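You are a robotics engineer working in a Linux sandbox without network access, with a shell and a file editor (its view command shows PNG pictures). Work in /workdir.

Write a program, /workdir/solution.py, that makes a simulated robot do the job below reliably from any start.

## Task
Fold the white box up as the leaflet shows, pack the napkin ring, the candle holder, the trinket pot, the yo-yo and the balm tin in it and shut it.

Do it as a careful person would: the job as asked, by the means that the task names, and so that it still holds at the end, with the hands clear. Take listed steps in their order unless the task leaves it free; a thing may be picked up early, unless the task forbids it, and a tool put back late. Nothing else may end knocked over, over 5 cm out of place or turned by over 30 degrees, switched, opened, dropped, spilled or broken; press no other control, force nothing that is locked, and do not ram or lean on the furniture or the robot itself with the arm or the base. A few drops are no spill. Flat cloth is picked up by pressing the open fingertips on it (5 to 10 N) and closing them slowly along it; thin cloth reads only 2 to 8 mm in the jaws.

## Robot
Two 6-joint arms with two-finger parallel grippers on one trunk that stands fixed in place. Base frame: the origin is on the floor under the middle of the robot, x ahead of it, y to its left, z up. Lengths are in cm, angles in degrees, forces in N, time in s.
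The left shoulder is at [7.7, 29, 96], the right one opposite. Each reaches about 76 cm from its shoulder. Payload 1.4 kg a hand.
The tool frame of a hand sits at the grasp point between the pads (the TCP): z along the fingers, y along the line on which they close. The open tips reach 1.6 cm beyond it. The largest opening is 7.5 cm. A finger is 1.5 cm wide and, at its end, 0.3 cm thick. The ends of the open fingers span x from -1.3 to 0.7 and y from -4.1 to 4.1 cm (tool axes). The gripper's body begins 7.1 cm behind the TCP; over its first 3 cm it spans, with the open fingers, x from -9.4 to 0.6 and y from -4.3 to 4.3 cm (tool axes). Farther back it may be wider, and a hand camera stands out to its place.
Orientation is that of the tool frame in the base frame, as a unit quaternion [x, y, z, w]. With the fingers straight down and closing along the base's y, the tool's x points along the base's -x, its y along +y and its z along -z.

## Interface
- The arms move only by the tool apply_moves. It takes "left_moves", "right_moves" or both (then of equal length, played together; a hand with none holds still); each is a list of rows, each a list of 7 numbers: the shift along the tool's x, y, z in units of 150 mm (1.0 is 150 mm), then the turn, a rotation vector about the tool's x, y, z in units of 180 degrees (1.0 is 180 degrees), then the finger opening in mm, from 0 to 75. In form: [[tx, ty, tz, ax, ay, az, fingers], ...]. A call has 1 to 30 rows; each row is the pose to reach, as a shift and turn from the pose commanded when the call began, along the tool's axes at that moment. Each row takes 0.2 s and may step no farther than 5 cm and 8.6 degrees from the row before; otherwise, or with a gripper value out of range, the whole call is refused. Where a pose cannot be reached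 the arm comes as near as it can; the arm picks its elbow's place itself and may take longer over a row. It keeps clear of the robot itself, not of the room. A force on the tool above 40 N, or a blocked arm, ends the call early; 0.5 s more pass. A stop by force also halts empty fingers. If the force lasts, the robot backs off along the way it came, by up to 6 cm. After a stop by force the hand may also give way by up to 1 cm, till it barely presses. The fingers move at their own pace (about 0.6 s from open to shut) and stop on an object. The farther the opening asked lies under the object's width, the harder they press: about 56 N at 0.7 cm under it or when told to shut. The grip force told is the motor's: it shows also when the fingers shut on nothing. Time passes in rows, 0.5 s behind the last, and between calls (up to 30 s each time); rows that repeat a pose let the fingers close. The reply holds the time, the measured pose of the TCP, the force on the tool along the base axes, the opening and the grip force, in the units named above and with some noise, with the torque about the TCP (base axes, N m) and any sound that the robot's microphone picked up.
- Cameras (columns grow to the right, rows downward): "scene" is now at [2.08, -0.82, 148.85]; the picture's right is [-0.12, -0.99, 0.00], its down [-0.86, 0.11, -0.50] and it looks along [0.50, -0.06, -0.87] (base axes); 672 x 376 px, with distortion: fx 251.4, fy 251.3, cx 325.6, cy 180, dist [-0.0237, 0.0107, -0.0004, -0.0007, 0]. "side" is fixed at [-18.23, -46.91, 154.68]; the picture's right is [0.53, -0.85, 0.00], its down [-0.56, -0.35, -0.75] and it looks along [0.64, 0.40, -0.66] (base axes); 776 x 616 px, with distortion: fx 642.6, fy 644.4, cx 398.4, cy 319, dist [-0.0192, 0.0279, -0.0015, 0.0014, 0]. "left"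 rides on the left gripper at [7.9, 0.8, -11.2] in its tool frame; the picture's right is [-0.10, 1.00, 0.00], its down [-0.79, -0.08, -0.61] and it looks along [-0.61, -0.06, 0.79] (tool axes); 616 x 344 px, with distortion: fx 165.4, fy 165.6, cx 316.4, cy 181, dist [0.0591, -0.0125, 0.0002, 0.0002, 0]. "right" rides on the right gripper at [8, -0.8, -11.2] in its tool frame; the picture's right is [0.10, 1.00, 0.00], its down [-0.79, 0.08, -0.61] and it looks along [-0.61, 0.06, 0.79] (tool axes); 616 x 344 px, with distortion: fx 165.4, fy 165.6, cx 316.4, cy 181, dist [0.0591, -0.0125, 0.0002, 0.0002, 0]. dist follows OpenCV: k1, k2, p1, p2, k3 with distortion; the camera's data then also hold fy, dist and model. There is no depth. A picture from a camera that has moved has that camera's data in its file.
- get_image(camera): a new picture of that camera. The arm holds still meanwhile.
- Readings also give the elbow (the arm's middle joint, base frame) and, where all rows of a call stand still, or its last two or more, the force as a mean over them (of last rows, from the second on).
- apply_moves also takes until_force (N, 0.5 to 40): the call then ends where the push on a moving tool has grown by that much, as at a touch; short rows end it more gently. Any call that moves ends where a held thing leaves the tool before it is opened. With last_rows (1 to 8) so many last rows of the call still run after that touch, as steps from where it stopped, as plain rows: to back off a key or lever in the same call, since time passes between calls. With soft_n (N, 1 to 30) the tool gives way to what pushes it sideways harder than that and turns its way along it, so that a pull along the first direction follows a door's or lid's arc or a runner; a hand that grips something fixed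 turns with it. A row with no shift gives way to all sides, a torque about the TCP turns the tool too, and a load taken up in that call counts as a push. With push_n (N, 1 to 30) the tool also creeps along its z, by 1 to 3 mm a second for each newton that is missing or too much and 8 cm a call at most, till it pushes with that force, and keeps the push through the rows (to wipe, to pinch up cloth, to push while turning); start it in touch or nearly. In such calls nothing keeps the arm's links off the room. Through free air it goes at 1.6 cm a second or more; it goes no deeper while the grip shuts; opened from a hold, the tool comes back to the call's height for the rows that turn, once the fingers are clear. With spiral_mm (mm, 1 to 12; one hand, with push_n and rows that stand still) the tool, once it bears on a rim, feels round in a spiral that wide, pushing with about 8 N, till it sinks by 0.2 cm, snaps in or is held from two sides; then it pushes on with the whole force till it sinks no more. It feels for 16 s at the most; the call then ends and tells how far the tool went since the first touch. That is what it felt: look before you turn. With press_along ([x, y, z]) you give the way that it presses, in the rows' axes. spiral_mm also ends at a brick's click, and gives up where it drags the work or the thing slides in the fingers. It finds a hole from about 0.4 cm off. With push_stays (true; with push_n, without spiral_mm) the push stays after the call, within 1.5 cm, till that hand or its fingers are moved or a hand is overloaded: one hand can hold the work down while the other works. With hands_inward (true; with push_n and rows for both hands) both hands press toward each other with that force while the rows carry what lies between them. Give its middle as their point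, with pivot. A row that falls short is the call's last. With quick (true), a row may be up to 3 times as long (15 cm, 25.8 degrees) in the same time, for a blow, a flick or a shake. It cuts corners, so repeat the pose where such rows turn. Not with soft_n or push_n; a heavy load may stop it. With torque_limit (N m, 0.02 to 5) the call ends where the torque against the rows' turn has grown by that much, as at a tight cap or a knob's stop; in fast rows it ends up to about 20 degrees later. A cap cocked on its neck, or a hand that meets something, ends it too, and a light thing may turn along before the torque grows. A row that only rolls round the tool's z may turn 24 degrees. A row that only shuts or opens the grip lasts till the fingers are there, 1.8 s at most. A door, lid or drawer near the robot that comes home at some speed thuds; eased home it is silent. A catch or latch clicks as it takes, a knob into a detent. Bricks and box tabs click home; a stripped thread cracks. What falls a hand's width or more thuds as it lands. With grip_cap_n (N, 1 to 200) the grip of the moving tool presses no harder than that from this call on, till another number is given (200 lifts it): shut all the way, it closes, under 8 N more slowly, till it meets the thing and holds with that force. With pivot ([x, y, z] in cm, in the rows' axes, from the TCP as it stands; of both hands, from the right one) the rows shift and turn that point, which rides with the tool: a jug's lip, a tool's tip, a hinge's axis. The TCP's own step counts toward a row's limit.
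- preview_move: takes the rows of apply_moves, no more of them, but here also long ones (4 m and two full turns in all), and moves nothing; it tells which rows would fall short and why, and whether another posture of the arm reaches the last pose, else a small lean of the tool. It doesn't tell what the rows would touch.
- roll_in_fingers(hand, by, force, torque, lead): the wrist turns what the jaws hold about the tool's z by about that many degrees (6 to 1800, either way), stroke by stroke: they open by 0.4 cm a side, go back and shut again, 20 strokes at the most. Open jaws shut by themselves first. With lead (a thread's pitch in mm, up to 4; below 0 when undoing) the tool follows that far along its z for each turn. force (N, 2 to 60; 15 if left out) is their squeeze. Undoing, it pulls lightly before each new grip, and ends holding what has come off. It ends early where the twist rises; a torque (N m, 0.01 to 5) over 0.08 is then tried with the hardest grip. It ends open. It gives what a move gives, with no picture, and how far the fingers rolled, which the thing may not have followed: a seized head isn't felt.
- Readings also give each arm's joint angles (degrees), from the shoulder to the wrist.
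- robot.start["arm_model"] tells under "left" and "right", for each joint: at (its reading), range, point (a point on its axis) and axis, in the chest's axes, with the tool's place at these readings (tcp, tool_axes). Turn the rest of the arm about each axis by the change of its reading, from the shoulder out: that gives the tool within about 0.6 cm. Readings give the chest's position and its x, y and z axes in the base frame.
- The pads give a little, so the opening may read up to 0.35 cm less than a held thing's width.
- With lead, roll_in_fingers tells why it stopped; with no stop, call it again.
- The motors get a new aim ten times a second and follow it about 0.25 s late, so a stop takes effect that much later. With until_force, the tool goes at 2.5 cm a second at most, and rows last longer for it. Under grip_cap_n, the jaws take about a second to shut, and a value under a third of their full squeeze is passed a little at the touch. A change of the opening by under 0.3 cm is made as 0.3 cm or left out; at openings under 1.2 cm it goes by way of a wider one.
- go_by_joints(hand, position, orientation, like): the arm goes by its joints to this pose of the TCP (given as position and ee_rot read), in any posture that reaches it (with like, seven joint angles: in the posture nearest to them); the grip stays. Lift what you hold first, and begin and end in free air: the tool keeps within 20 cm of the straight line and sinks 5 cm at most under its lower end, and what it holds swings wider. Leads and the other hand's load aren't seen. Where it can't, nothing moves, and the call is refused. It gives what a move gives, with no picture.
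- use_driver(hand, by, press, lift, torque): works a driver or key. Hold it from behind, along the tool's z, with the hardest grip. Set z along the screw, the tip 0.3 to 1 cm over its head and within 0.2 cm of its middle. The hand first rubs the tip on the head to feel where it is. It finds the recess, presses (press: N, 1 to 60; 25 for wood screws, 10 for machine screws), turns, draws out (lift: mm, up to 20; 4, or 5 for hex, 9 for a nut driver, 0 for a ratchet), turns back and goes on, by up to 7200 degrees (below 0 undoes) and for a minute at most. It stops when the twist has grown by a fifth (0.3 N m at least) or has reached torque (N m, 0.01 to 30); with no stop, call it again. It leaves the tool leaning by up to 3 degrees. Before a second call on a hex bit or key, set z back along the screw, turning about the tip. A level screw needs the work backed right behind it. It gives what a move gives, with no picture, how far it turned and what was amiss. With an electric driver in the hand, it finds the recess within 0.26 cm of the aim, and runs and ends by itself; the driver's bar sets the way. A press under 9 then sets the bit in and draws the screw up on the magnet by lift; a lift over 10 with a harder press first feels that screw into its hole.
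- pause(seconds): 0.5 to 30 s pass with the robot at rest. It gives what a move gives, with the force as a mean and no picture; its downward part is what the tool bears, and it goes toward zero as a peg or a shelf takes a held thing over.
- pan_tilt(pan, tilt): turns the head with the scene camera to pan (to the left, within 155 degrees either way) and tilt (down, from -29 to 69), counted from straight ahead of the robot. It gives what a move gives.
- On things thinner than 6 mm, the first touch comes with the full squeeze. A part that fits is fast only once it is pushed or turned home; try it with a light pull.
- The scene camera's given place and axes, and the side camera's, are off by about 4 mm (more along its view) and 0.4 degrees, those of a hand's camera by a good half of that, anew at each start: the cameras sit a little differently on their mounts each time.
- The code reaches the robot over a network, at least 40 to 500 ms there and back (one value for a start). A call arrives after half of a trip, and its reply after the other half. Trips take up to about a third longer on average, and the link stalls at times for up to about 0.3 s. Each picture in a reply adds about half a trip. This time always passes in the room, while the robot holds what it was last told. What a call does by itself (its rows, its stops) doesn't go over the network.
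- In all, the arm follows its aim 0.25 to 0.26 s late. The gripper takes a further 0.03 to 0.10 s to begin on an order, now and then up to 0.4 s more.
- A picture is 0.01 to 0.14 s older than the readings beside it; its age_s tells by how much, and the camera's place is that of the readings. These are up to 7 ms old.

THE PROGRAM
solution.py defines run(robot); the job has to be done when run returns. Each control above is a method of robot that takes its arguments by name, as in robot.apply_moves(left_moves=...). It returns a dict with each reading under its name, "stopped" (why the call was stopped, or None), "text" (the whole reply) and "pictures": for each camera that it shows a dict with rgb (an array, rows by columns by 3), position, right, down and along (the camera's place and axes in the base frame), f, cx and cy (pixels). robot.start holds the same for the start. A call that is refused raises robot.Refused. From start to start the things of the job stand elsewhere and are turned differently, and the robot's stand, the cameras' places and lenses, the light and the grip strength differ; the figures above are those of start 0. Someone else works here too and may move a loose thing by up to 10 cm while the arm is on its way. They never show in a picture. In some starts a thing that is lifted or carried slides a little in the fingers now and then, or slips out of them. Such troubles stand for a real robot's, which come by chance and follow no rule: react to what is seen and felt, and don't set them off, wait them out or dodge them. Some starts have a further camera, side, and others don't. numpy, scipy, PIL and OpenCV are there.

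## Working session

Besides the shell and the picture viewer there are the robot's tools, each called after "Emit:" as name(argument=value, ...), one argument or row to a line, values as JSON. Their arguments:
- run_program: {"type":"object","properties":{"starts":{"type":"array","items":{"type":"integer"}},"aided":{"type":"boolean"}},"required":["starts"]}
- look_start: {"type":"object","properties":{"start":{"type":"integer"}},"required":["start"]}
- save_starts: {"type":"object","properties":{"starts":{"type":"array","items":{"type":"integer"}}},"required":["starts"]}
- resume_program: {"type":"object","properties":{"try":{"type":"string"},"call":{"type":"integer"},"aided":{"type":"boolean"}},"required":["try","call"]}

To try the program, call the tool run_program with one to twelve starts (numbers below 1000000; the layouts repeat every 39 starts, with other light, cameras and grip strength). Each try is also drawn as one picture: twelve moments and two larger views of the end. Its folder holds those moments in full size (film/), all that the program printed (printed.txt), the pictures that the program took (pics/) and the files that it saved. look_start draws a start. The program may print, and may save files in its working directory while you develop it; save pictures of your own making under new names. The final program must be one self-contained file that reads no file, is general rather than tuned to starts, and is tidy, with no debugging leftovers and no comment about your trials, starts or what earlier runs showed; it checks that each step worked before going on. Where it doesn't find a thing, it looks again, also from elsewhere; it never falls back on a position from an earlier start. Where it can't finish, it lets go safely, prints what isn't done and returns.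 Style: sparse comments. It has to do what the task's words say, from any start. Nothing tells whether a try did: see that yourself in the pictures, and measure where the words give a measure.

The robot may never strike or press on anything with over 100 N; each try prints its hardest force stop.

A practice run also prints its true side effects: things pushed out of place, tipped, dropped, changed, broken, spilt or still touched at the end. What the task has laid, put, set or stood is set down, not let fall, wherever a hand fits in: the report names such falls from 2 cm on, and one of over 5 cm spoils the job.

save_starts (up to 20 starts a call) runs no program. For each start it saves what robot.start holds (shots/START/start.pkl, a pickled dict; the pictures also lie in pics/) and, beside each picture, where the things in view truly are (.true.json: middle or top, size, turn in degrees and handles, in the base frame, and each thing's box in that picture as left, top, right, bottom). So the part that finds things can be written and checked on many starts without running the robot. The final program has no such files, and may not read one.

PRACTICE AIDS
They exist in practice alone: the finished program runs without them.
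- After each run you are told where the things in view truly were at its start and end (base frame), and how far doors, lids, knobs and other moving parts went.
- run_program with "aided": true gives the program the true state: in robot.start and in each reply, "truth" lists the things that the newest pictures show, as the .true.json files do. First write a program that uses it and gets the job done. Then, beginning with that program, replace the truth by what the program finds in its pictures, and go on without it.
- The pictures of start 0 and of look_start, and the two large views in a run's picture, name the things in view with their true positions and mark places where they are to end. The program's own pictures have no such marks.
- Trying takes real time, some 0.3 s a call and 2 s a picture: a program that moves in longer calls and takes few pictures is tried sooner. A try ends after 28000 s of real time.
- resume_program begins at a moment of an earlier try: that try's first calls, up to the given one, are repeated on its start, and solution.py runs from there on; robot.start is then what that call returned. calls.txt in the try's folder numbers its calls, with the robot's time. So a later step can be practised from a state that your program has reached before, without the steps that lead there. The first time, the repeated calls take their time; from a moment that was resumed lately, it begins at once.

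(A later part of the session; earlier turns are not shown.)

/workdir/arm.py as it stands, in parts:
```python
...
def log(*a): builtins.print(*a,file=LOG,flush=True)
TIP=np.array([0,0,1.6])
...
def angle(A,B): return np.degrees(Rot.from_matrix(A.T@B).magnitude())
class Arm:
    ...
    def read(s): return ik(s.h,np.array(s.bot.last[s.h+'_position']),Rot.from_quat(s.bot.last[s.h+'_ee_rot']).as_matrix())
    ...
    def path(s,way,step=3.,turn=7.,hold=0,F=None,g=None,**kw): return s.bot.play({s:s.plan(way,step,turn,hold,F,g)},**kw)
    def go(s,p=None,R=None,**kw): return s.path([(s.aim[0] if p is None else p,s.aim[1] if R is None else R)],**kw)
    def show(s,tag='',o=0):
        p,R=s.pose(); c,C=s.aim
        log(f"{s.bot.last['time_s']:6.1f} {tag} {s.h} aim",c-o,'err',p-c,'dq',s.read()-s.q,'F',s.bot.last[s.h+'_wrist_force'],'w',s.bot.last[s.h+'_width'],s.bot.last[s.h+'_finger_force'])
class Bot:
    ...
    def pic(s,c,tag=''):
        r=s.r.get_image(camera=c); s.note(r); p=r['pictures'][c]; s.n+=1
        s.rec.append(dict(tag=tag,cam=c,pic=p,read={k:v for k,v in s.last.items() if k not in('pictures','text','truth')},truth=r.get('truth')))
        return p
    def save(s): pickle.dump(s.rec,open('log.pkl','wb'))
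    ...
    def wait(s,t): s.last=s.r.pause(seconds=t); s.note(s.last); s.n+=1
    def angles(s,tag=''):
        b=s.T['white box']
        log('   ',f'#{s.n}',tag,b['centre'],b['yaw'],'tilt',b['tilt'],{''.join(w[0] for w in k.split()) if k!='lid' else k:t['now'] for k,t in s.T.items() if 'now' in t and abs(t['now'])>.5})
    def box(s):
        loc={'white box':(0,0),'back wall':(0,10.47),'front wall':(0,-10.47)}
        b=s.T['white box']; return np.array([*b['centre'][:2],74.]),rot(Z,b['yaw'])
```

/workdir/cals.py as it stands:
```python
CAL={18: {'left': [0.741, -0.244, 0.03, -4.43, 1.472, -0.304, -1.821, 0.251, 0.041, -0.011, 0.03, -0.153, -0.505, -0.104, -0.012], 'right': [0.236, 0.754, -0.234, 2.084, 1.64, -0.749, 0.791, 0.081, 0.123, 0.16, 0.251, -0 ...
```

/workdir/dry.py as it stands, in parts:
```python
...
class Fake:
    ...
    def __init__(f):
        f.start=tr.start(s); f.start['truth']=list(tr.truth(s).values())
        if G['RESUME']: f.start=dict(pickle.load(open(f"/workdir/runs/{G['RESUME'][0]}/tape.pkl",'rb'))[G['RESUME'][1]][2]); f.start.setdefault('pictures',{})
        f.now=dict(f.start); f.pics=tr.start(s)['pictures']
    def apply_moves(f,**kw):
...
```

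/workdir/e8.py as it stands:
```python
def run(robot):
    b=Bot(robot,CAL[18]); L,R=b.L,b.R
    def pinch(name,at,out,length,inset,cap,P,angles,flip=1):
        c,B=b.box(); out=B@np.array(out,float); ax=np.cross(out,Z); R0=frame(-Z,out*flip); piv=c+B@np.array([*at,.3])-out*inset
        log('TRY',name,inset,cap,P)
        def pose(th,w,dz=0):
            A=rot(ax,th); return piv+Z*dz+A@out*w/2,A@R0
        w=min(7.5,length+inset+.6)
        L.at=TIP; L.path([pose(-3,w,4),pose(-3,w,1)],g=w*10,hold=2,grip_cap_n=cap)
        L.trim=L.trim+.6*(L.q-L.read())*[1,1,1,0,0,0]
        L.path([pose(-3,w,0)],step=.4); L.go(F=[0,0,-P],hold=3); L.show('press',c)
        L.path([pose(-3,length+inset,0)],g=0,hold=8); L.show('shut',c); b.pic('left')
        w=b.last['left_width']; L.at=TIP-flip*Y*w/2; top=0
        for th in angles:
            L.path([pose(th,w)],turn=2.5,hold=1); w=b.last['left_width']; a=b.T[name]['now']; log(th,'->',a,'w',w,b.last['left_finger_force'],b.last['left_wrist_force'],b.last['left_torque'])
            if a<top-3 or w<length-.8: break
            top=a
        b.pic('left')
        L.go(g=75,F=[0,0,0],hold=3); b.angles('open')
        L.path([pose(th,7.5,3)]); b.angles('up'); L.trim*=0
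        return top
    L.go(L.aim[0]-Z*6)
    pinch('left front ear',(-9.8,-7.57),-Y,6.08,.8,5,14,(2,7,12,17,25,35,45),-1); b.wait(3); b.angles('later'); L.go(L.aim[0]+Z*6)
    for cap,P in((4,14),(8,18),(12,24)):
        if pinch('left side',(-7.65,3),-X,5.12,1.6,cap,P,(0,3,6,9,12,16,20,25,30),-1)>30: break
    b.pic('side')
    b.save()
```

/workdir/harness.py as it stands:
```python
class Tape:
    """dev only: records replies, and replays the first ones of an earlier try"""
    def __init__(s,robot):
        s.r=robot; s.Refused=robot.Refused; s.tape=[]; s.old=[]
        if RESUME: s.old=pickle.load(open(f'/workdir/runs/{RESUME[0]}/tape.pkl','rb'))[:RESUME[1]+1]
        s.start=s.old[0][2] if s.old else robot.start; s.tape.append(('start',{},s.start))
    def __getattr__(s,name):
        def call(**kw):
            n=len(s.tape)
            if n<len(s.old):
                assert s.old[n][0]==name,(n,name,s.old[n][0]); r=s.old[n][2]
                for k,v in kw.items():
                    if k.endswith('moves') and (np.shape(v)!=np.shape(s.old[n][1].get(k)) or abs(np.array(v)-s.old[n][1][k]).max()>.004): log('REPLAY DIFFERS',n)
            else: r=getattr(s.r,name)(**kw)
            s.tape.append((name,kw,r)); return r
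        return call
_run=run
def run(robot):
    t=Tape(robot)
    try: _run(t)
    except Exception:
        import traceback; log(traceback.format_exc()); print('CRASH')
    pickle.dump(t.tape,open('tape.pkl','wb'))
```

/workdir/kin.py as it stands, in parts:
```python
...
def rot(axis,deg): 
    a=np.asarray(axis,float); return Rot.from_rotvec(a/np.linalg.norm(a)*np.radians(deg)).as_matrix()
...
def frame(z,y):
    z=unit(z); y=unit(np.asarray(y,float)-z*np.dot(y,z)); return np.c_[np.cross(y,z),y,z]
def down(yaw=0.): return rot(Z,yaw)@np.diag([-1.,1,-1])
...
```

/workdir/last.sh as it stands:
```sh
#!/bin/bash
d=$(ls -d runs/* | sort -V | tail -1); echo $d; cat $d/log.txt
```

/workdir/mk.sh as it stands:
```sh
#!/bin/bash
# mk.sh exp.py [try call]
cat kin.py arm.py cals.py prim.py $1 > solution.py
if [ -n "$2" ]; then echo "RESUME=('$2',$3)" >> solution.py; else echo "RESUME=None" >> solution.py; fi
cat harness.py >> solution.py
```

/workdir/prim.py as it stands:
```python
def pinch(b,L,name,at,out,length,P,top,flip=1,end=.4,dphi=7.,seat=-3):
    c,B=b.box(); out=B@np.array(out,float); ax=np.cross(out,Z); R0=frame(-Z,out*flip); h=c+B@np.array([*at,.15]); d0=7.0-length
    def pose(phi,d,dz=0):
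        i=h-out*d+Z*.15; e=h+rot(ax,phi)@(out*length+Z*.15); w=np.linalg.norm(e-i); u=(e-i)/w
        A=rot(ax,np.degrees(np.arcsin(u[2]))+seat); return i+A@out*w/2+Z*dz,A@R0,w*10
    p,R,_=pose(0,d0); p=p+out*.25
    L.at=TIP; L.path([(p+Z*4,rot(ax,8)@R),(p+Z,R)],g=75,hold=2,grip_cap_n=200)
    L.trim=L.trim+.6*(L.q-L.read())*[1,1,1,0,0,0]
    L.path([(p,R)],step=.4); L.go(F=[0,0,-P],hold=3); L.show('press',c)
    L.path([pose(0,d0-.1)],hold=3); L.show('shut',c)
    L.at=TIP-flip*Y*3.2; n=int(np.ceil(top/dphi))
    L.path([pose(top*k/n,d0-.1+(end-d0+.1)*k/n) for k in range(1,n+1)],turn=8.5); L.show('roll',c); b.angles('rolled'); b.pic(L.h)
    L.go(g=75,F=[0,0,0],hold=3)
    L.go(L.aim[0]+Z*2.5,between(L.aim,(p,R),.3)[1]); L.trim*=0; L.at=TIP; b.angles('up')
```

```bash
cd /workdir && ./last.sh | cut -c1-170
```

```text
runs/014_start18
   8.5 press left aim [-9.52  5.    0.12] err [-0.24  0.07 -0.17] dq [-0.06  0.25  0.08  0.16 -0.27  0.14] F [-1.9, 0.7, 12.5] w 7.49 0.0
  10.2 shut left aim [-9.32  5.    0.12] err [-0.57  0.11 -0.19] dq [-0.01  0.27  0.09  0.81 -0.53  0.25] F [-4.7, 0.8, 8.8] w 6.86 0.2
  12.3 roll left aim [-9.4   5.    1.81] err [0.42 0.06 0.  ] dq [ 0.01 -0.16 -0.25 -0.51  0.68  0.43] F [2.8, -1.1, 14.6] w 5.56 0.1
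    #6 rolled [43.0, 14.3, 74.1] 0.0 tilt 0 {}
    #9 up [42.9, 14.3, 74.1] 0.0 tilt 0 {}
  23.6 press left aim [9.52 6.   0.12] err [-0.61  0.12  0.02] dq [ 0.17 -0.36  0.86  0.69  0.29  0.05] F [-5.9, -1.1, 21.4] w 7.42 0.0
  25.2 shut left aim [9.32 6.   0.12] err [-0.18  0.12  0.02] dq [ 0.16 -0.68  1.43 -0.66  0.62 -0.08] F [1.9, -2.0, 17.7] w 6.89 0.2
  27.6 roll left aim [8.93 6.   2.3 ] err [-0.77  0.45 -0.33] dq [ 0.3  -0.13  1.2   0.18  1.19 -0.98] F [-6.9, -0.8, 16.2] w 5.35 0.1
    #15 rolled [43.7, 14.6, 74.1] 0.0 tilt 0 {'ls': 0.6, 'rbe': 1.0}
    #18 up [44.5, 13.8, 74.2] 1.0 tilt 0 {'ls': 0.6, 'lbe': 1.1, 'rbe': 1.2}
  40.8 press left aim [ -3.93 -15.57   0.12] err [-0.3   0.18 -0.06] dq [-0.08 -1.1   2.45 -1.04 -0.36 -0.07] F [5.6, -1.1, 17.1] w 7.46 0.0
  42.4 shut left aim [ -3.93 -15.37   0.12] err [-0.13 -0.12 -0.07] dq [-0.1  -0.49  1.2  -0.84 -0.74  0.24] F [1.9, -1.3, 12.7] w 6.93 2.9
  44.4 roll left aim [ -3.94 -15.18   1.85] err [-0.35  0.26 -0.15] dq [-0.1   0.01  0.27  0.76  0.1   0.72] F [-2.7, 1.8, 11.6] w 5.67 0.1
    #24 rolled [44.5, 14.0, 74.2] 1.0 tilt 0 {'ls': 0.6, 'wt': 1.1, 'iw': -0.9, 'lbe': 1.1, 'rbe': 1.2}
    #27 up [44.5, 14.1, 74.2] 1.0 tilt 0 {'ls': 0.6, 'wt': 1.2, 'iw': -0.9, 'lbe': 1.1, 'rbe': 1.2}
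```

```bash
cd /workdir && python3 - <<'E'
s=open('prim.py').read()
s=s.replace("""    L.path([pose(0,d0-.1)],hold=3); L.show('shut',c)
""","""    d=d0+.2
    while d>.9:
        d-=.31; L.path([pose(0,d)[:2]+(10*(d+length),)],hold=2); L.show('shut',c)
        if b.last[L.h+'_finger_force']>P*.4: break
    b.pic(L.h)
""")
s=s.replace("pose(top*k/n,d0-.1+(end-d0+.1)*k/n)","pose(top*k/n,d+(end-d)*k/n)")
s=s.replace("L.show('roll',c); b.angles('rolled'); b.pic(L.h)","L.show('roll',c); b.angles('rolled'); b.pic(L.h)")
open('prim.py','w').write(s)
E
cat > e10.py <<'E'
def run(robot):
    b=Bot(robot,CAL[18]); L,R=b.L,b.R
    L.go(L.aim[0]-Z*6)
    for y,P,dphi in((5,14,7),(4,22,7),(3,14,3)):
        pinch(b,L,'left side',(-7.65,y),-X,5.12,P,40,-1,end=.2,dphi=dphi)
        L.go(L.aim[0]+Z*5,down(-90))
        if b.T['left side']['now']>5: break
    pinch(b,L,'left back ear',(-9.8,7.57),Y,5.88,14,50,1,end=.0)
    L.go(L.aim[0]+Z*5,down(-90))
    pinch(b,L,'inner',(-5.2,-13.69),-Y,5.06,14,42,-1,end=.9)
    b.pic('side'); b.save()
E
sed -i 's/while d>.9:/while d>.5:/' prim.py; ./mk.sh e10.py && python3 dry.py 18 | tail -12 | cut -c1-150
```

```text
dry ok, t= 105 
```

Emit:
run_program(
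  starts=[18],
  aided=true,
)

```text
start 18: the program ran to its end; ended at 111 s after 71 calls; force stops 0; side effects: none; picture: runs/015_start18/film.png
truly, at the start (base frame, cm): white box middle [43.2, 14.3, 74.1], turned 0.0 degrees; napkin ring middle [43.9, -11.1, 75.0], turned 19.0 degrees; white box inside top [43.2, 14.5, 74.3], turned 0.0 degrees; candle holder middle [39.9, -19.8, 75.0], turned 83.0 degrees; trinket pot middle [32.2, -21.1, 75.1], turned 50.0 degrees; yo-yo middle [50.5, -20.5, 75.1], turned 174.0 degrees; balm tin middle [53.4, -11.1, 74.9], turned 50.0 degrees; white box left front ear middle [32.9, 3.9, 74.1], turned to -0.0 degrees (shut 90.0, open 0.0); white box left side middle [33.0, 14.4, 74.1], turned to -0.0 degrees (shut 90.0, open 0.0); white box front wall middle [43.1, 3.8, 74.1], turned to -0.0 degrees (shut 90.0, open 0.0); white box wall top middle [43.1, 1.0, 74.1], turned to -0.0 degrees (shut 90.0, open 0.0); white box inner wall middle [43.1, -1.9, 74.1], turned to -0.0 degrees (shut 90.0, open 0.0); white box left back ear middle [33.0, 24.8, 74.1], turned to 0.0 degrees (shut 90.0, open 0.0); white box back wall middle [43.2, 24.8, 74.1], turned to -0.0 degrees (shut 90.0, open 0.0); white box right front ear middle [53.3, 3.8, 74.1], turned to -0.0 degrees (shut 90.0, open 0.0); white box right side middle [53.4, 14.3, 74.1], turned to -0.0 degrees (shut 90.0, open 0.0)
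truly, at the end (base frame, cm): white box middle [42.9, 14.2, 74.2], turned -1.0 degrees; napkin ring middle [43.9, -11.1, 75.0], turned 19.0 degrees; white box inside top [42.9, 14.4, 74.3], turned -1.0 degrees; candle holder middle [39.9, -19.8, 75.0], turned 83.0 degrees; trinket pot middle [32.2, -21.1, 75.1], turned 50.0 degrees; yo-yo middle [50.5, -20.5, 75.1], turned 174.0 degrees; balm tin middle [53.4, -11.1, 74.9], turned 50.0 degrees; white box wall top middle [42.8, 0.8, 74.2], turned to 3.5 degrees (shut 90.0, open 0.0); white box inner wall middle [42.7, -2.0, 74.3], turned to -1.4 degrees (shut 90.0, open 0.0); white box left front ear middle [32.6, 3.8, 74.2], turned to 0.1 degrees (shut 90.0, open 0.0); white box front wall middle [42.8, 3.7, 74.2], turned to -0.0 degrees (shut 90.0, open 0.0); white box left side middle [32.7, 14.3, 74.2], turned to 0.2 degrees (shut 90.0, open 0.0); white box right front ear middle [53.0, 3.6, 74.2], turned to 0.1 degrees (shut 90.0, open 0.0); white box right side middle [53.1, 14.1, 74.2], turned to 0.1 degrees (shut 90.0, open 0.0); white box left back ear middle [32.9, 24.7, 74.4], turned to 4.6 degrees (shut 90.0, open 0.0); white box back wall middle [43.1, 24.7, 74.1], turned to 0.0 degrees (shut 90.0, open 0.0)
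truly, parts that move: white box left front ear turns from 90 (shut) to 0 (open) degrees: -0 at the start, -0 to 0.1 on the way, 0.1 at the end; white box left side turns from 90 (shut) to 0 (open) degrees: -0 at the start, -0 to 1.4 on the way, 0.2 at the end; white box front wall turns from 90 (shut) to 0 (open) degrees: -0 at the start, -0.2 to 0.3 on the way, -0 at the end; white box wall top turns from 90 (shut) to 0 (open) degrees: -0 at the start, -0 to 3.5 on the way, 3.5 at the end; white box inner wall turns from 90 (shut) to 0 (open) degrees: -0 at the start, -1.4 to 0.1 on the way, -1.4 at the end; white box left back ear turns from 90 (shut) to 0 (open) degrees: 0 at the start, 0 to 4.6 on the way, 4.6 at the end; white box back wall turns from 90 (shut) to 0 (open) degrees: -0 at the start, -0 to 0.2 on the way, 0 at the end; white box right front ear turns from 90 (shut) to 0 (open) degrees: -0 at the start, -0 to 0.1 on the way, 0.1 at the end
```

```bash
cd /workdir && ./last.sh | cut -c1-170 | sed 's/dq \[[^]]*\]//; s/left aim \[[^]]*\]//'
```

```text
runs/015_start18
   8.5 press  err [-0.24  0.07 -0.17]  F [-1.9, 0.7, 12.5] w 7.49 0.0
  10.0 shut  err [-0.55  0.1  -0.19]  F [-4.5, 1.1, 8.3] w 6.86 0.2
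  11.5 shut  err [-0.4  -0.01 -0.16]  F [3.2, -1.4, 6.9] w 6.54 0.1
  12.9 shut  err [-0.33 -0.02 -0.17]  F [3.7, -1.2, 5.9] w 6.26 0.0
  14.4 shut  err [-0.21  0.01 -0.21]  F [0.2, 0.0, 7.3] w 5.98 2.5
  15.8 shut  err [-0.19 -0.04 -0.21]  F [4.5, -1.2, 6.9] w 5.67 0.1
  17.2 shut  err [-0.13 -0.02 -0.2 ]  F [3.5, -1.5, 6.1] w 5.42 2.1
  19.8 roll  err [0.11 0.03 0.04]  F [2.3, -1.3, 13.1] w 5.35 0.1
    #12 rolled [43.4, 14.3, 74.1] 0.0 tilt 0 {'ls': 0.8}
    #15 up [43.3, 14.4, 74.1] 0.0 tilt 0 {'ls': 0.8}
  29.9 press  err [-0.61  0.13 -0.24]  F [3.1, -0.7, 22.0] w 7.46 0.0
  31.4 shut  err [-0.77  0.27 -0.25]  F [-0.3, -3.4, 20.3] w 6.86 0.1
  32.8 shut  err [-0.69  0.16 -0.25]  F [2.3, -2.1, 17.6] w 6.54 0.8
  34.2 shut  err [-0.59  0.17 -0.26]  F [3.4, -1.6, 17.4] w 6.26 1.1
  35.7 shut  err [-0.57  0.19 -0.27]  F [3.0, -2.4, 16.7] w 5.98 0.0
  37.2 shut  err [-0.51  0.18 -0.26]  F [2.9, -2.2, 15.2] w 5.71 2.5
  38.6 shut  err [-0.44  0.19 -0.26]  F [1.0, -0.2, 16.5] w 5.42 6.8
  41.1 roll  err [-0.23  0.15 -0.04]  F [5.1, -2.2, 18.7] w 5.25 0.1
    #27 rolled [43.0, 14.3, 74.1] 0.0 tilt 0 {}
    #30 up [43.0, 14.4, 74.1] 0.0 tilt 0 {}
  51.5 press  err [-0.34  0.13 -0.2 ]  F [-1.0, -0.6, 19.0] w 7.42 0.1
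  53.0 shut  err [-0.6   0.16 -0.19]  F [-6.8, 0.0, 12.8] w 6.89 0.1
  54.4 shut  err [-0.34  0.14 -0.17]  F [2.2, -2.3, 9.3] w 6.58 0.1
  55.8 shut  err [-0.27  0.11 -0.17]  F [2.8, -2.8, 9.7] w 6.3 0.1
  57.3 shut  err [-0.25  0.01 -0.17]  F [2.5, -2.4, 9.3] w 5.98 0.0
  58.7 shut  err [-0.24  0.03 -0.21]  F [3.1, -2.1, 9.3] w 5.67 0.1
  60.2 shut  err [-0.16  0.08 -0.22]  F [3.4, -2.3, 8.7] w 5.35 0.1
  64.3 roll  err [-0.13  0.09  0.11]  F [0.8, -0.8, 14.1] w 5.32 0.1
    #42 rolled [42.9, 14.4, 74.1] 0.0 tilt 0 {'ls': 1.4}
    #45 up [42.9, 14.4, 74.1] 0.0 tilt 0 {'ls': 1.4}
  76.8 press  err [ 0.04  0.19 -0.13]  F [4.2, -1.6, 12.6] w 7.49 0.2
  78.2 shut  err [ 0.02  0.31 -0.17]  F [-3.8, 2.9, 6.9] w 6.86 0.1
  79.7 shut  err [ 0.02  0.29 -0.15]  F [4.3, -1.3, 7.7] w 6.61 2.9
  81.1 shut  err [ 0.04  0.18 -0.15]  F [-0.2, -0.5, 3.3] w 6.4 5.0
  84.0 roll  err [ 0.13 -0.26 -0.04]  F [-0.2, -1.3, 10.9] w 5.74 0.1
    #54 rolled [42.9, 14.1, 74.2] -1.0 tilt 0 {'lbe': 4.5}
    #57 up [42.9, 14.2, 74.2] -1.0 tilt 0 {'lbe': 4.5}
  98.6 press  err [-0.12  0.01 -0.12]  F [-2.8, 5.8, 17.7] w 7.46 0.0
 100.0 shut  err [-0.01 -0.34 -0.07]  F [2.7, -2.3, 13.1] w 6.89 1.2
 101.5 shut  err [-0.06 -0.31 -0.12]  F [-2.1, 3.8, 14.0] w 6.61 0.2
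 102.9 shut  err [-0.04 -0.23 -0.13]  F [-4.4, 3.6, 13.0] w 6.33 2.2
 104.4 shut  err [ 0.01 -0.09 -0.14]  F [-1.2, 0.1, 13.2] w 6.05 7.0
 107.1 roll  err [ 0.07 -0.02 -0.05]  F [0.3, -0.2, 10.9] w 5.71 0.0
    #67 rolled [42.9, 14.1, 74.2] -1.0 tilt 0 {'wt': 3.5, 'iw': -1.4, 'lbe': 4.6}
    #70 up [42.9, 14.2, 74.2] -1.0 tilt 0 {'wt': 3.5, 'iw': -1.4, 'lbe': 4.6}
```

```bash
cd /workdir && head -5 runs/012_start18/calls.txt | cut -c1-150; sed -n 16,19p runs/012_start18/calls.txt | cut -c1-100; python3 - <<'E'
s=open('e8.py').read()
s=s[:s.index("    pinch('left front ear'")]
s+='''    pinch('left front ear',(-9.8,-7.57),-Y,6.08,.8,5,14,(2,7,12,17,25,35,45),-1); b.wait(3); b.angles('later'); L.go(L.aim[0]+Z*6,grip_cap_n=200)
    c,B=b.box(); L.at=TIP
    HL=rot(X,15)@down(0); HL=rot(X,-25)@down(0)
    L.path([(c+[-4,5,8],HL),(c+[-4,3,1.5],HL)],g=0,hold=1); L.go(c+[-4,3,.5],step=.4); L.go(F=[0,0,-12],hold=3); L.show('',c)
    c,B=b.box()
    def ear(a,r): return c+B@[-10,-7.57-r*np.cos(np.radians(a))-.4*np.sin(np.radians(a)),.15+r*np.sin(np.radians(a))-.3*np.cos(np.radians(a))*(a>90)],B@rot(X,45)@down(0)
    R.path([(c+[-8,-24,14],ear(0,0)[1]),ear(30,10),ear(5,8),ear(5,4.8)],step=2,g=0); b.angles('under')
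    def show(t): log(t,b.T['left front ear']['now'],b.T['left side']['now'],b.last['right_wrist_force'],b.last['right_torque'])
    for a in (30,60,90,110,130,150,170):
        R.path([ear(x,4.8) for x in range(10,a+1,10)]+[ear(a,4.8)],step=1,hold=2); show(f'in {a}')
        R.path([ear(x,4.8) for x in range(a,5,-10)],step=1.5); show('out')
        if a==90: b.pic('side')
    b.wait(15); b.angles('later'); b.pic('side')
    b.save()
'''
open('e11.py','w').write(s)
E
echo > prim.py; ./mk.sh e11.py 012_start18 17 && python3 dry.py 18 | tail -12 | cut -c1-150
```

```text
1 1.1 s apply_moves
2 3.4 s apply_moves
3 4.8 s apply_moves
4 6.5 s apply_moves
5 9.2 s apply_moves
16 26.3 s apply_moves
17 30.2 s pause
18 31.4 s apply_moves
19 35.9 s apply_moves
dry ok, t= 90 
```

Emit:
resume_program(
  try="012_start18",
  call=17,
  aided=true,
)

```text
start 18: the program ran to its end; ended at 108 s after 23 calls; force stops 0; side effects: gift box is still touched; picture: runs/016_start18/film.png
truly, at the start (base frame, cm): white box middle [43.2, 14.3, 74.1], turned 0.0 degrees; napkin ring middle [43.9, -11.1, 75.0], turned 19.0 degrees; white box inside top [43.2, 14.5, 74.3], turned 0.0 degrees; candle holder middle [39.9, -19.8, 75.0], turned 83.0 degrees; trinket pot middle [32.2, -21.1, 75.1], turned 50.0 degrees; yo-yo middle [50.5, -20.5, 75.1], turned 174.0 degrees; balm tin middle [53.4, -11.1, 74.9], turned 50.0 degrees; white box left front ear middle [32.9, 3.9, 74.1], turned to -0.0 degrees (shut 90.0, open 0.0); white box left side middle [33.0, 14.4, 74.1], turned to -0.0 degrees (shut 90.0, open 0.0); white box front wall middle [43.1, 3.8, 74.1], turned to -0.0 degrees (shut 90.0, open 0.0); white box wall top middle [43.1, 1.0, 74.1], turned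 to -0.0 degrees (shut 90.0, open 0.0); white box inner wall middle [43.1, -1.9, 74.1], turned to -0.0 degrees (shut 90.0, open 0.0); white box left back ear middle [33.0, 24.8, 74.1], turned to 0.0 degrees (shut 90.0, open 0.0); white box back wall middle [43.2, 24.8, 74.1], turned to -0.0 degrees (shut 90.0, open 0.0); white box right front ear middle [53.3, 3.8, 74.1], turned to -0.0 degrees (shut 90.0, open 0.0); white box right side middle [53.4, 14.3, 74.1], turned to -0.0 degrees (shut 90.0, open 0.0)
truly, at the end (base frame, cm): white box middle [43.3, 14.9, 74.1], turned 0.0 degrees; napkin ring middle [43.9, -11.1, 75.0], turned 19.0 degrees; white box inside top [43.3, 15.1, 74.3], turned 0.0 degrees; candle holder middle [39.9, -19.8, 75.0], turned 83.0 degrees; trinket pot middle [32.2, -21.1, 75.1], turned 50.0 degrees; yo-yo middle [50.5, -20.5, 75.1], turned 174.0 degrees; balm tin middle [53.4, -11.1, 74.9], turned 50.0 degrees; white box left front ear middle [33.1, 7.3, 77.1], turned to 89.6 degrees (shut 90.0, open 0.0); white box left side middle [33.0, 14.9, 74.2], turned to 0.0 degrees (shut 90.0, open 0.0); white box back wall middle [43.3, 25.4, 74.1], turned to 0.0 degrees (shut 90.0, open 0.0); white box left back ear middle [33.1, 25.4, 74.2], turned to 0.0 degrees (shut 90.0, open 0.0); white box wall top middle [43.2, 1.5, 74.2], turned to -0.0 degrees (shut 90.0, open 0.0); white box inner wall middle [43.2, -1.3, 74.2], turned to -0.0 degrees (shut 90.0, open 0.0); white box front wall middle [43.2, 4.4, 74.2], turned to 0.1 degrees (shut 90.0, open 0.0); white box right side middle [53.5, 14.9, 74.2], turned to 0.0 degrees (shut 90.0, open 0.0); white box right back ear middle [53.5, 25.3, 74.2], turned to 0.0 degrees (shut 90.0, open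 0.0)
truly, parts that move: white box left front ear turns from 90 (shut) to 0 (open) degrees: -0 at the start, -0 to 166 on the way, 89.6 at the end; white box left side turns from 90 (shut) to 0 (open) degrees: -0 at the start, -0.1 to 0.1 on the way, 0 at the end; white box front wall turns from 90 (shut) to 0 (open) degrees: -0 at the start, -0 to 0.1 on the way, 0.1 at the end; white box wall top turns from 90 (shut) to 0 (open) degrees: -0 at the start, -0 to -0 on the way, -0 at the end; white box inner wall turns from 90 (shut) to 0 (open) degrees: -0 at the start, -0 to -0 on the way, -0 at the end; white box left back ear turns from 90 (shut) to 0 (open) degrees: 0 at the start, 0 to 0 on the way, 0 at the end; white box back wall turns from 90 (shut) to 0 (open) degrees: -0 at the start, -0.1 to -0 on the way, 0 at the end; white box right front ear turns from 90 (shut) to 0 (open) degrees: -0 at the start, -0 to 0.1 on the way, 0.1 at the end
```

```bash
cd /workdir && ./last.sh | cut -c1-170 | sed 's/dq \[[^]]*\]//; s/left aim \[[^]]*\]//' | tail -22
```

```text
35 -> 38.0 w 5.42 6.0 [-1.0, -2.8, 9.0] [0.15, 0.02, 0.06]
45 -> 47.9 w 5.42 5.7 [-0.6, -0.6, 14.3] [0.27, -0.04, 0.04]
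    #15 open [43.3, 14.9, 74.2] 0.0 tilt 0 {'lfe': 20.3}
    #16 up [43.3, 14.9, 74.2] 0.0 tilt 0 {'lfe': 20.3}
    #17 later [43.3, 14.9, 74.2] 0.0 tilt 0 {'lfe': 20.3}
  37.4   err [-0.1  -0.07 -0.39]  F [-3.3, -0.4, 9.4] w 0.0 46.4
    #23 under [43.3, 14.9, 74.1] 0.0 tilt 0 {'lfe': 22.3}
in 30 36.3 0.0 [-0.1, -0.7, -2.8] [0.08, -0.02, 0.07]
out 22.9 0.0 [-0.5, -1.1, 2.3] [-0.07, 0.08, 0.0]
in 60 57.3 0.0 [-0.8, -0.4, -2.5] [0.06, -0.04, 0.07]
out 27.7 0.0 [0.1, 1.1, 1.9] [-0.08, 0.08, -0.08]
in 90 86.6 0.0 [-3.7, -3.4, 1.7] [0.11, -0.04, 0.06]
out 43.9 0.0 [-0.7, 0.2, 2.2] [-0.06, 0.03, -0.05]
in 110 108.1 0.0 [-3.0, -4.3, 1.7] [0.04, -0.03, 0.07]
out 55.8 0.0 [0.2, 0.7, 2.9] [-0.07, 0.02, -0.06]
in 130 125.8 0.0 [-3.2, -3.1, 2.0] [0.03, 0.05, 0.03]
out 65.9 0.0 [-1.2, -1.0, 2.3] [-0.04, 0.08, -0.05]
in 150 146.4 0.0 [-3.7, -4.1, 3.5] [-0.05, 0.03, 0.05]
out 77.6 0.0 [0.3, 0.3, 3.3] [-0.07, 0.04, -0.06]
in 170 166.0 0.1 [-3.0, -4.2, 3.3] [0.02, 0.07, 0.04]
out 89.6 0.0 [0.5, 0.1, 3.1] [-0.1, 0.06, -0.04]
    #39 later [43.3, 14.9, 74.1] 0.0 tilt 0 {'lfe': 89.6}
```

```bash
cd /workdir
cat > prim.py <<'E'
def drag(b,L,goal,yaw=0):
    c,B=b.box(); R0=B@down(0); L.at=TIP
    L.path([(c+Z*5,R0),(c+Z*1.2,R0)],g=70,hold=1); L.path([(c+Z*.3,R0)],step=.4); L.go(F=[0,0,-8],hold=3)
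    for k in range(3):
        c,B=b.box(); D=rot(Z,yaw)@B.T; d=np.r_[goal,74]-c
        if np.linalg.norm(d)<.4 and angle(D,np.eye(3))<1.5: break
        L.path([(L.aim[0]+d,D@L.aim[1])],step=1,turn=3,hold=2); L.show('drag'); b.angles()
    p,R=L.pose(); L.path([(p,R),(p+Z*5,R)],F=[0,0,0]); b.angles('dragged')
def pinch(b,L,name,at,out,length,inset,cap,P,angles,flip=1,seat=-3):
    c,B=b.box(); out=B@np.array(out,float); ax=np.cross(out,Z); R0=frame(-Z,out*flip); piv=c+B@np.array([*at,.3])-out*inset
    log('TRY',name,inset,cap,P,seat,b.T[name]['now'])
    def pose(th,w,dz=0):
        A=rot(ax,th); return piv+Z*dz+A@out*w/2,A@R0
    w=min(7.5,length+inset+.6)
    L.at=TIP; L.path([pose(seat,w,5),pose(seat,w,1)],g=w*10,hold=2,grip_cap_n=cap)
    L.trim=L.trim+.6*(L.q-L.read())*[1,1,1,0,0,0]
    L.path([pose(seat,w,0)],step=.4); L.go(F=[0,0,-P],hold=3)
    L.path([pose(seat,length+inset,0)],g=0,hold=8); b.pic('left')
    w=b.last['left_width']; L.at=TIP-flip*Y*w/2; top=0; w0=w; s=''
    for th in (seat,)+angles:
        if th!=seat: L.path([pose(th,w)],turn=2.5,hold=1)
        w=b.last['left_width']; a=b.T[name]['now']; p,R=L.pose(); u=R[:,1]*flip
        s+=f"\n  {np.degrees(np.arcsin(u[2])):.1f}>{a} zi {(p-u*w/2)[2]-74:.2f} slip {w*u[2]+.3-length*np.sin(np.radians(a)):.2f} w {w} N {b.last['left_finger_force']} P {b.last['left_wrist_force'][2]}"
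        if a<top-3 or w<length-1: break
        top=a
    log(s[1:])
    L.go(g=75,F=[0,0,0],hold=3); L.at=TIP
    L.path([pose(th*.8,7.5,2),pose(0,7.5,6)]); b.angles('up'); L.trim*=0
    return top
E
cat > e12.py <<'E'
def run(robot):
    b=Bot(robot,CAL[28]); L,R=b.L,b.R
    drag(b,L,(37.5,22))
    A=(0,4,8,12,16,20,26,34,45)
    for n,at,out,l,ins,cap,P,fl,seat in [('left back ear',(-9.8,7.57),Y,5.88,1.,3,10,1,-5),('left front ear',(-9.8,-7.57),-Y,6.08,.2,5,14,-1,-3),('right back ear',(9.4,7.57),Y,5.88,1.,8,16,1,-5),('right front ear',(9.4,-7.57),-Y,6.08,1.,3,14,-1,-2)]:
        for k in range(2):
            if pinch(b,L,n,at,out,l,ins,cap,P,A,fl,seat)>35: break
    b.pic('side'); b.save()
E
./mk.sh e12.py && python3 dry.py 28 | tail -12 | cut -c1-150
```

```text
TRY left front ear 0.2 5 14 -3 -0.0
  -3.7>-0.0 zi -0.30 slip 0.30 w 0.0 N 0.1 P -0.5
    #35 up [40.3, 21.9, 74.1] 8.0 tilt 0 {}
Traceback (most recent call last):
  File "/workdir/solution.py", line 170, in run
    try: _run(t)
  File "/workdir/solution.py", line 148, in run
    if pinch(b,L,n,at,out,l,ins,cap,P,A,fl,seat)>35: break
  File "/workdir/solution.py", line 123, in pinch
    log('TRY',name,inset,cap,P,seat,b.T[name]['now'])
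KeyError: 'right back ear'
```

```bash
cd /workdir && python3 - <<'E'
s=open('dry.py').read()
s=s.replace("f.now=dict(f.start); f.pics","f.now=dict(f.start); f.now.pop('truth',0); f.pics").replace("G={};","G={'DRY':1};")
open('dry.py','w').write(s)
s=open('prim.py').read()
s=s.replace("b.angles('dragged')","b.angles('dragged')\n    if 'DRY' in globals(): b.T['white box'].update(centre=[*goal,74],yaw=yaw)")
s=s.replace("b.T[name]['now']","b.now(name)")
open('prim.py','w').write(s)
s=open('arm.py').read()
s+="    def now(s,n): return s.T.get(n,{}).get('now',0)\n"
open('arm.py','w').write(s)
E
./mk.sh e12.py && python3 dry.py 28 | tail -12 | cut -c1-150
```

```text
dry ok, t= 101 
```

Emit:
run_program(
  starts=[28],
  aided=true,
)

```text
start 28: the program ran to its end; ended at 135 s after 82 calls; force stops 0; side effects: none; picture: runs/017_start28/film.png
truly, at the start (base frame, cm): white box middle [40.3, 21.9, 74.1], turned 8.0 degrees; napkin ring middle [40.8, -13.0, 75.0], turned -77.0 degrees; white box inside top [40.3, 22.1, 74.3], turned 8.0 degrees; candle holder middle [39.6, -25.4, 75.0], turned 97.0 degrees; trinket pot middle [32.2, -9.9, 75.1], turned 38.0 degrees; yo-yo middle [55.7, -17.6, 75.1], turned -125.0 degrees; balm tin middle [47.3, -5.2, 74.9], turned -77.0 degrees; white box left front ear middle [31.6, 10.2, 74.1], turned to -0.0 degrees (shut 90.0, open 0.0); white box left side middle [30.2, 20.6, 74.1], turned to -0.0 degrees (shut 90.0, open 0.0); white box front wall middle [41.7, 11.6, 74.1], turned to -0.0 degrees (shut 90.0, open 0.0); white box wall top middle [42.1, 8.7, 74.1], turned to -0.0 degrees (shut 90.0, open 0.0); white box inner wall middle [42.5, 5.9, 74.1], turned to -0.0 degrees (shut 90.0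, open 0.0); white box left back ear middle [28.8, 30.9, 74.1], turned to 0.0 degrees (shut 90.0, open 0.0); white box back wall middle [38.9, 32.3, 74.1], turned to -0.0 degrees (shut 90.0, open 0.0); white box right front ear middle [51.8, 12.9, 74.1], turned to -0.0 degrees (shut 90.0, open 0.0); white box right side middle [50.4, 23.3, 74.1], turned to -0.0 degrees (shut 90.0, open 0.0)
truly, at the end (base frame, cm): white box middle [36.8, 20.4, 74.1], turned 4.0 degrees; napkin ring middle [40.8, -13.0, 75.0], turned -77.0 degrees; white box inside top [36.8, 20.6, 74.3], turned 4.0 degrees; candle holder middle [39.6, -25.4, 75.0], turned 97.0 degrees; trinket pot middle [32.2, -9.9, 75.1], turned 38.0 degrees; yo-yo middle [55.7, -17.6, 75.1], turned -125.0 degrees; balm tin middle [47.3, -5.2, 74.9], turned -77.0 degrees; white box right front ear middle [47.8, 10.7, 74.5], turned to 6.4 degrees (shut 90.0, open 0.0); white box front wall middle [37.6, 9.9, 74.2], turned to 0.2 degrees (shut 90.0, open 0.0); white box wall top middle [37.8, 7.1, 74.2], turned to -0.0 degrees (shut 90.0, open 0.0); white box inner wall middle [38.1, 4.2, 74.2], turned to -0.0 degrees (shut 90.0, open 0.0); white box right side middle [47.0, 21.2, 74.2], turned to 0.0 degrees (shut 90.0, open 0.0); white box left front ear middle [27.4, 9.3, 75.1], turned to 19.6 degrees (shut 90.0, open 0.0); white box right back ear middle [46.2, 31.4, 75.1], turned to 20.4 degrees (shut 90.0, open 0.0); white box left side middle [26.6, 19.6, 74.2], turned to 0.0 degrees (shut 90.0, open 0.0); white box back wall middle [36.0, 30.8, 74.1], turned to -0.0 degrees (shut 90.0, open 0.0)
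truly, parts that move: white box left front ear turns from 90 (shut) to 0 (open) degrees: -0 at the start, -0 to 48.6 on the way, 19.6 at the end; white box left side turns from 90 (shut) to 0 (open) degrees: -0 at the start, -0.1 to 0.1 on the way, 0 at the end; white box front wall turns from 90 (shut) to 0 (open) degrees: -0 at the start, -0 to 0.2 on the way, 0.2 at the end; white box wall top turns from 90 (shut) to 0 (open) degrees: -0 at the start, -0 to -0 on the way, -0 at the end; white box inner wall turns from 90 (shut) to 0 (open) degrees: -0 at the start, -0 to -0 on the way, -0 at the end; white box left back ear turns from 90 (shut) to 0 (open) degrees: 0 at the start, 0 to 3.8 on the way, 0.4 at the end; white box back wall turns from 90 (shut) to 0 (open) degrees: -0 at the start, -0.2 to 0.1 on the way, -0 at the end; white box right front ear turns from 90 (shut) to 0 (open) degrees: -0 at the start, -0 to 24 on the way, 6.4 at the end
```

```bash
cd /workdir && ./last.sh | cut -c1-170 | sed 's/dq \[[^]]*\]//; s/left aim \[[^]]*\]//'
```

```text
runs/017_start28
   7.9 drag  err [ 1.33 -0.32 -0.17]  F [5.9, -0.2, 7.7] w 7.0 0.0
    #4  [39.6, 22.0, 74.1] 6.0 tilt 0 {}
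   9.7 drag  err [ 1.3  -0.39 -0.15]  F [5.1, -0.6, 5.3] w 7.0 0.0
    #5  [37.9, 21.8, 74.1] 3.0 tilt 0 {}
  11.3 drag  err [ 1.06 -0.41 -0.14]  F [5.1, -0.8, 4.6] w 7.0 0.0
    #6  [37.5, 21.9, 74.1] 2.0 tilt 0 {}
    #7 dragged [37.5, 21.9, 74.2] 2.0 tilt 0 {}
TRY left back ear 1.0 3 10 -5 0.1
  -2.9>0.1 zi 0.09 slip -0.02 w 6.27 N 3.3 P 14.5
  1.6>0.7 zi 0.18 slip 0.38 w 5.26 N 0.1 P 2.8
  4.4>0.0 zi 0.31 slip 0.54 w 3.1 N 0.1 P -0.1
    #16 up [37.4, 21.3, 74.1] 3.0 tilt 0 {}
TRY left back ear 1.0 3 10 -5 0.1
  -3.1>0.0 zi 0.11 slip 0.02 w 5.17 N 7.8 P 10.6
  0.8>3.8 zi 0.22 slip -0.02 w 4.64 N 3.6 P 1.1
    #24 up [37.4, 19.6, 74.2] 3.0 tilt 0 {}
TRY left front ear 0.2 5 14 -3 0.0
  -2.6>0.0 zi 0.23 slip 0.05 w 5.46 N 5.0 P 8.4
  1.5>3.8 zi 0.19 slip 0.04 w 5.46 N 5.0 P 11.8
  5.3>7.7 zi 0.25 slip -0.01 w 5.46 N 5.1 P 9.6
  9.3>11.8 zi 0.28 slip -0.06 w 5.46 N 4.9 P 11.0
  13.1>15.6 zi 0.30 slip -0.10 w 5.46 N 4.9 P 12.6
  17.2>19.6 zi 0.35 slip -0.13 w 5.46 N 5.1 P 10.0
  21.2>23.7 zi 0.33 slip -0.17 w 5.46 N 5.2 P 12.9
  27.1>29.7 zi 0.38 slip -0.22 w 5.46 N 4.6 P 12.4
  35.1>37.6 zi 0.39 slip -0.27 w 5.46 N 4.5 P 16.3
  46.0>48.6 zi 0.45 slip -0.33 w 5.46 N 5.0 P 14.0
    #40 up [37.4, 19.6, 74.2] 4.0 tilt 0 {'lfe': 19.7}
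TRY right back ear 1.0 8 16 -5 0.3
  -2.9>0.2 zi -0.08 slip -0.02 w 5.92 N 5.8 P 15.2
  2.5>5.6 zi 0.06 slip -0.03 w 5.59 N 4.7 P 7.5
  6.6>9.7 zi -0.00 slip -0.05 w 5.57 N 5.0 P 9.4
  10.4>13.5 zi 0.06 slip -0.10 w 5.37 N 9.8 P 11.0
  14.5>17.5 zi 0.09 slip -0.12 w 5.37 N 9.7 P 10.6
  18.4>21.4 zi 0.09 slip -0.15 w 5.37 N 9.5 P 9.6
  22.1>25.3 zi 0.14 slip -0.20 w 5.35 N 9.8 P 9.7
  27.7>30.9 zi 0.14 slip -0.23 w 5.35 N 9.1 P 9.5
  35.8>38.8 zi 0.25 slip -0.28 w 5.3 N 7.0 P 9.1
  46.1>49.3 zi 0.32 slip -0.35 w 5.28 N 6.2 P 9.4
    #56 up [37.0, 18.9, 74.1] 2.0 tilt 0 {'lfe': 19.7, 'rbe': 20.4}
TRY right front ear 1.0 3 14 -2 0.0
  -2.1>0.0 zi 0.09 slip 0.06 w 6.71 N 4.7 P 7.9
  0.7>2.9 zi 0.11 slip 0.07 w 6.71 N 4.3 P 9.6
  4.6>7.5 zi 0.13 slip 0.05 w 6.69 N 3.6 P 10.3
  8.7>12.1 zi 0.10 slip 0.03 w 6.67 N 2.5 P 9.8
  12.8>15.2 zi 0.11 slip 0.10 w 6.31 N 4.4 P 7.7
  17.1>19.8 zi 0.12 slip 0.09 w 6.29 N 3.1 P 10.1
  20.9>24.0 zi 0.15 slip 0.06 w 6.27 N 2.0 P 9.4
  25.8>6.3 zi 0.25 slip 1.43 w 4.14 N 0.1 P 5.1
    #70 up [37.0, 19.4, 74.2] 3.0 tilt 0 {'lfe': 19.6, 'rfe': 6.3, 'rbe': 20.4}
TRY right front ear 1.0 3 14 -2 6.3
  -2.1>6.2 zi 0.05 slip -0.60 w 6.84 N 3.2 P 9.1
  0.4>8.7 zi 0.08 slip -0.57 w 6.84 N 2.7 P 9.8
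  4.9>11.8 zi 0.13 slip -0.44 w 5.9 N 2.4 P 9.7
  10.1>18.0 zi 0.24 slip -0.66 w 5.26 N 9.0 P 7.8
  14.9>23.8 zi 0.47 slip -0.92 w 4.82 N 14.3 P 11.3
    #81 up [36.8, 20.4, 74.1] 4.0 tilt 0 {'lfe': 19.6, 'rfe': 6.4, 'rbe': 20.4}
```

```bash
cd /workdir && cat > e13.py <<'E'
def pinch2(b,L,name,at,out,length,inset,cap,cap2,P,angles,flip=1,seat=-1):
    c,B=b.box(); out=B@np.array(out,float); ax=np.cross(out,Z); R0=frame(-Z,out*flip); piv=c+B@np.array([*at,.3])-out*inset
    log('TRY',name,inset,cap,cap2,P,seat,b.now(name))
    def pose(th,w,dz=0):
        A=rot(ax,th); return piv+Z*dz+A@out*w/2,A@R0
    def line(t):
        w=b.last['left_width']; p,R=L.pose(); u=R[:,1]*flip; cc,BB=b.box(); i=p-u*w/2
        log(f"  {t} {np.degrees(np.arcsin(u[2])):.1f}>{b.now(name)} xi {(i-cc-BB@[*at,0])@out:.2f} zi {i[2]-74:.2f} w {w} N {b.last['left_finger_force']} P {b.last['left_wrist_force'][2]} tilt {b.T['white box']['tilt']}")
    w=min(7.5,length+inset+.7)
    L.at=TIP; L.path([pose(seat,w,5),pose(seat,w,1)],g=w*10,hold=2,grip_cap_n=cap)
    L.trim=L.trim+.6*(L.q-L.read())*[1,1,1,0,0,0]
    L.path([pose(seat,w,0)],step=.4); L.at=TIP-flip*Y*w/2; L.go(F=[0,0,-P],hold=3); line('press')
    piv=c+B@np.array([*at,.1])+out*.4; w=length-.5
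    L.path([pose(seat,w,0)],g=0,hold=8); line('shut'); L.go(hold=4); line('shut'); L.go(hold=4,grip_cap_n=cap2); line('hard'); b.pic('left')
    w=b.last['left_width']; L.at=TIP-flip*Y*w/2; top=0; th=0
    for th in angles if w>length-1.3 else ():
        L.path([pose(th,w)],turn=3,hold=1); line(th); a=b.now(name)
        if a<top-3 or b.last['left_width']<length-1.3: break
        top=a
    b.pic('left')
    L.go(g=75,F=[0,0,0],hold=3); L.at=TIP
    L.path([pose(th*.8,7.5,2),pose(0,7.5,6)]); b.angles('up'); L.trim*=0
    return top
def run(robot):
    b=Bot(robot,CAL[28]); L,R=b.L,b.R
    drag(b,L,(37.5,22))
    A=(4,10,18,30,45)
    L.go(L.aim[0]+Z*2,down(-90))
    for n,at,out,l,fl in [('left side',(-7.65,0),-X,5.12,-1),('right side',(7.65,3),X,5.12,1),('inner wall',(-2,-13.69),-Y,5.06,-1)]:
        for ins,cap,cap2,P,seat in ((.2,8,14,8,-1),(-.2,6,10,8,0),(.3,10,10,14,-2)):
            if pinch2(b,L,n,at,out,l,ins,cap,cap2,P,A,fl,seat)>35: break
    b.pic('side'); b.save()
E
./mk.sh e13.py && python3 dry.py 28 | tail -12 | cut -c1-150
```

```text
dry ok, t= 146 
```

Emit:
run_program(
  starts=[28],
  aided=true,
)

```text
start 28: the program ran to its end; ended at 211 s after 130 calls; force stops 0; side effects: none; picture: runs/018_start28/film.png
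truly, at the start (base frame, cm): white box middle [40.3, 21.9, 74.1], turned 8.0 degrees; napkin ring middle [40.8, -13.0, 75.0], turned -77.0 degrees; white box inside top [40.3, 22.1, 74.3], turned 8.0 degrees; candle holder middle [39.6, -25.4, 75.0], turned 97.0 degrees; trinket pot middle [32.2, -9.9, 75.1], turned 38.0 degrees; yo-yo middle [55.7, -17.6, 75.1], turned -125.0 degrees; balm tin middle [47.3, -5.2, 74.9], turned -77.0 degrees; white box left front ear middle [31.6, 10.2, 74.1], turned to -0.0 degrees (shut 90.0, open 0.0); white box left side middle [30.2, 20.6, 74.1], turned to -0.0 degrees (shut 90.0, open 0.0); white box front wall middle [41.7, 11.6, 74.1], turned to -0.0 degrees (shut 90.0, open 0.0); white box wall top middle [42.1, 8.7, 74.1], turned to -0.0 degrees (shut 90.0, open 0.0); white box inner wall middle [42.5, 5.9, 74.1], turned to -0.0 degrees (shut 90.0, open 0.0); white box left back ear middle [28.8, 30.9, 74.1], turned to 0.0 degrees (shut 90.0, open 0.0); white box back wall middle [38.9, 32.3, 74.1], turned to -0.0 degrees (shut 90.0, open 0.0); white box right front ear middle [51.8, 12.9, 74.1], turned to -0.0 degrees (shut 90.0, open 0.0); white box right side middle [50.4, 23.3, 74.1], turned to -0.0 degrees (shut 90.0, open 0.0)
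truly, at the end (base frame, cm): white box middle [37.0, 20.2, 74.2], turned -2.0 degrees; napkin ring middle [40.8, -13.0, 75.0], turned -77.0 degrees; white box inside top [37.0, 20.3, 74.3], turned -2.0 degrees; candle holder middle [39.6, -25.4, 75.0], turned 97.0 degrees; trinket pot middle [32.2, -9.9, 75.1], turned 38.0 degrees; yo-yo middle [55.7, -17.6, 75.1], turned -125.0 degrees; balm tin middle [47.3, -5.2, 74.9], turned -77.0 degrees; white box inner wall middle [36.5, 4.1, 74.9], turned to 18.0 degrees (shut 90.0, open 0.0); white box wall top middle [36.6, 6.8, 74.2], turned to -1.2 degrees (shut 90.0, open 0.0); white box front wall middle [36.7, 9.7, 74.2], turned to -0.4 degrees (shut 90.0, open 0.0); white box left front ear middle [26.5, 10.0, 74.5], turned to -0.0 degrees (shut 90.0, open 0.0); white box right front ear middle [46.6, 9.3, 75.2], turned to 0.0 degrees (shut 90.0, open 0.0); white box left side middle [26.8, 20.5, 74.4], turned to 5.9 degrees (shut 90.0, open 0.0); white box right side middle [47.0, 19.8, 75.2], turned to 24.0 degrees (shut 90.0, open 0.0); white box back wall middle [37.4, 30.6, 74.2], turned to 0.1 degrees (shut 90.0, open 0.0); white box left back ear middle [27.2, 30.9, 74.5], turned to 1.2 degrees (shut 90.0, open 0.0)
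truly, parts that move: white box left front ear turns from 90 (shut) to 0 (open) degrees: -0 at the start, -0 to 0.2 on the way, -0 at the end; white box left side turns from 90 (shut) to 0 (open) degrees: -0 at the start, -0 to 19.1 on the way, 5.9 at the end; white box front wall turns from 90 (shut) to 0 (open) degrees: -0 at the start, -0.4 to 0.5 on the way, -0.4 at the end; white box wall top turns from 90 (shut) to 0 (open) degrees: -0 at the start, -1.6 to 4.2 on the way, -1.2 at the end; white box inner wall turns from 90 (shut) to 0 (open) degrees: -0 at the start, -0.1 to 44.2 on the way, 18 at the end; white box left back ear turns from 90 (shut) to 0 (open) degrees: 0 at the start, 0 to 1.3 on the way, 1.2 at the end; white box back wall turns from 90 (shut) to 0 (open) degrees: -0 at the start, -0 to 0.6 on the way, 0.1 at the end; white box right front ear turns from 90 (shut) to 0 (open) degrees: -0 at the start, -0 to 0.1 on the way, 0 at the end
```

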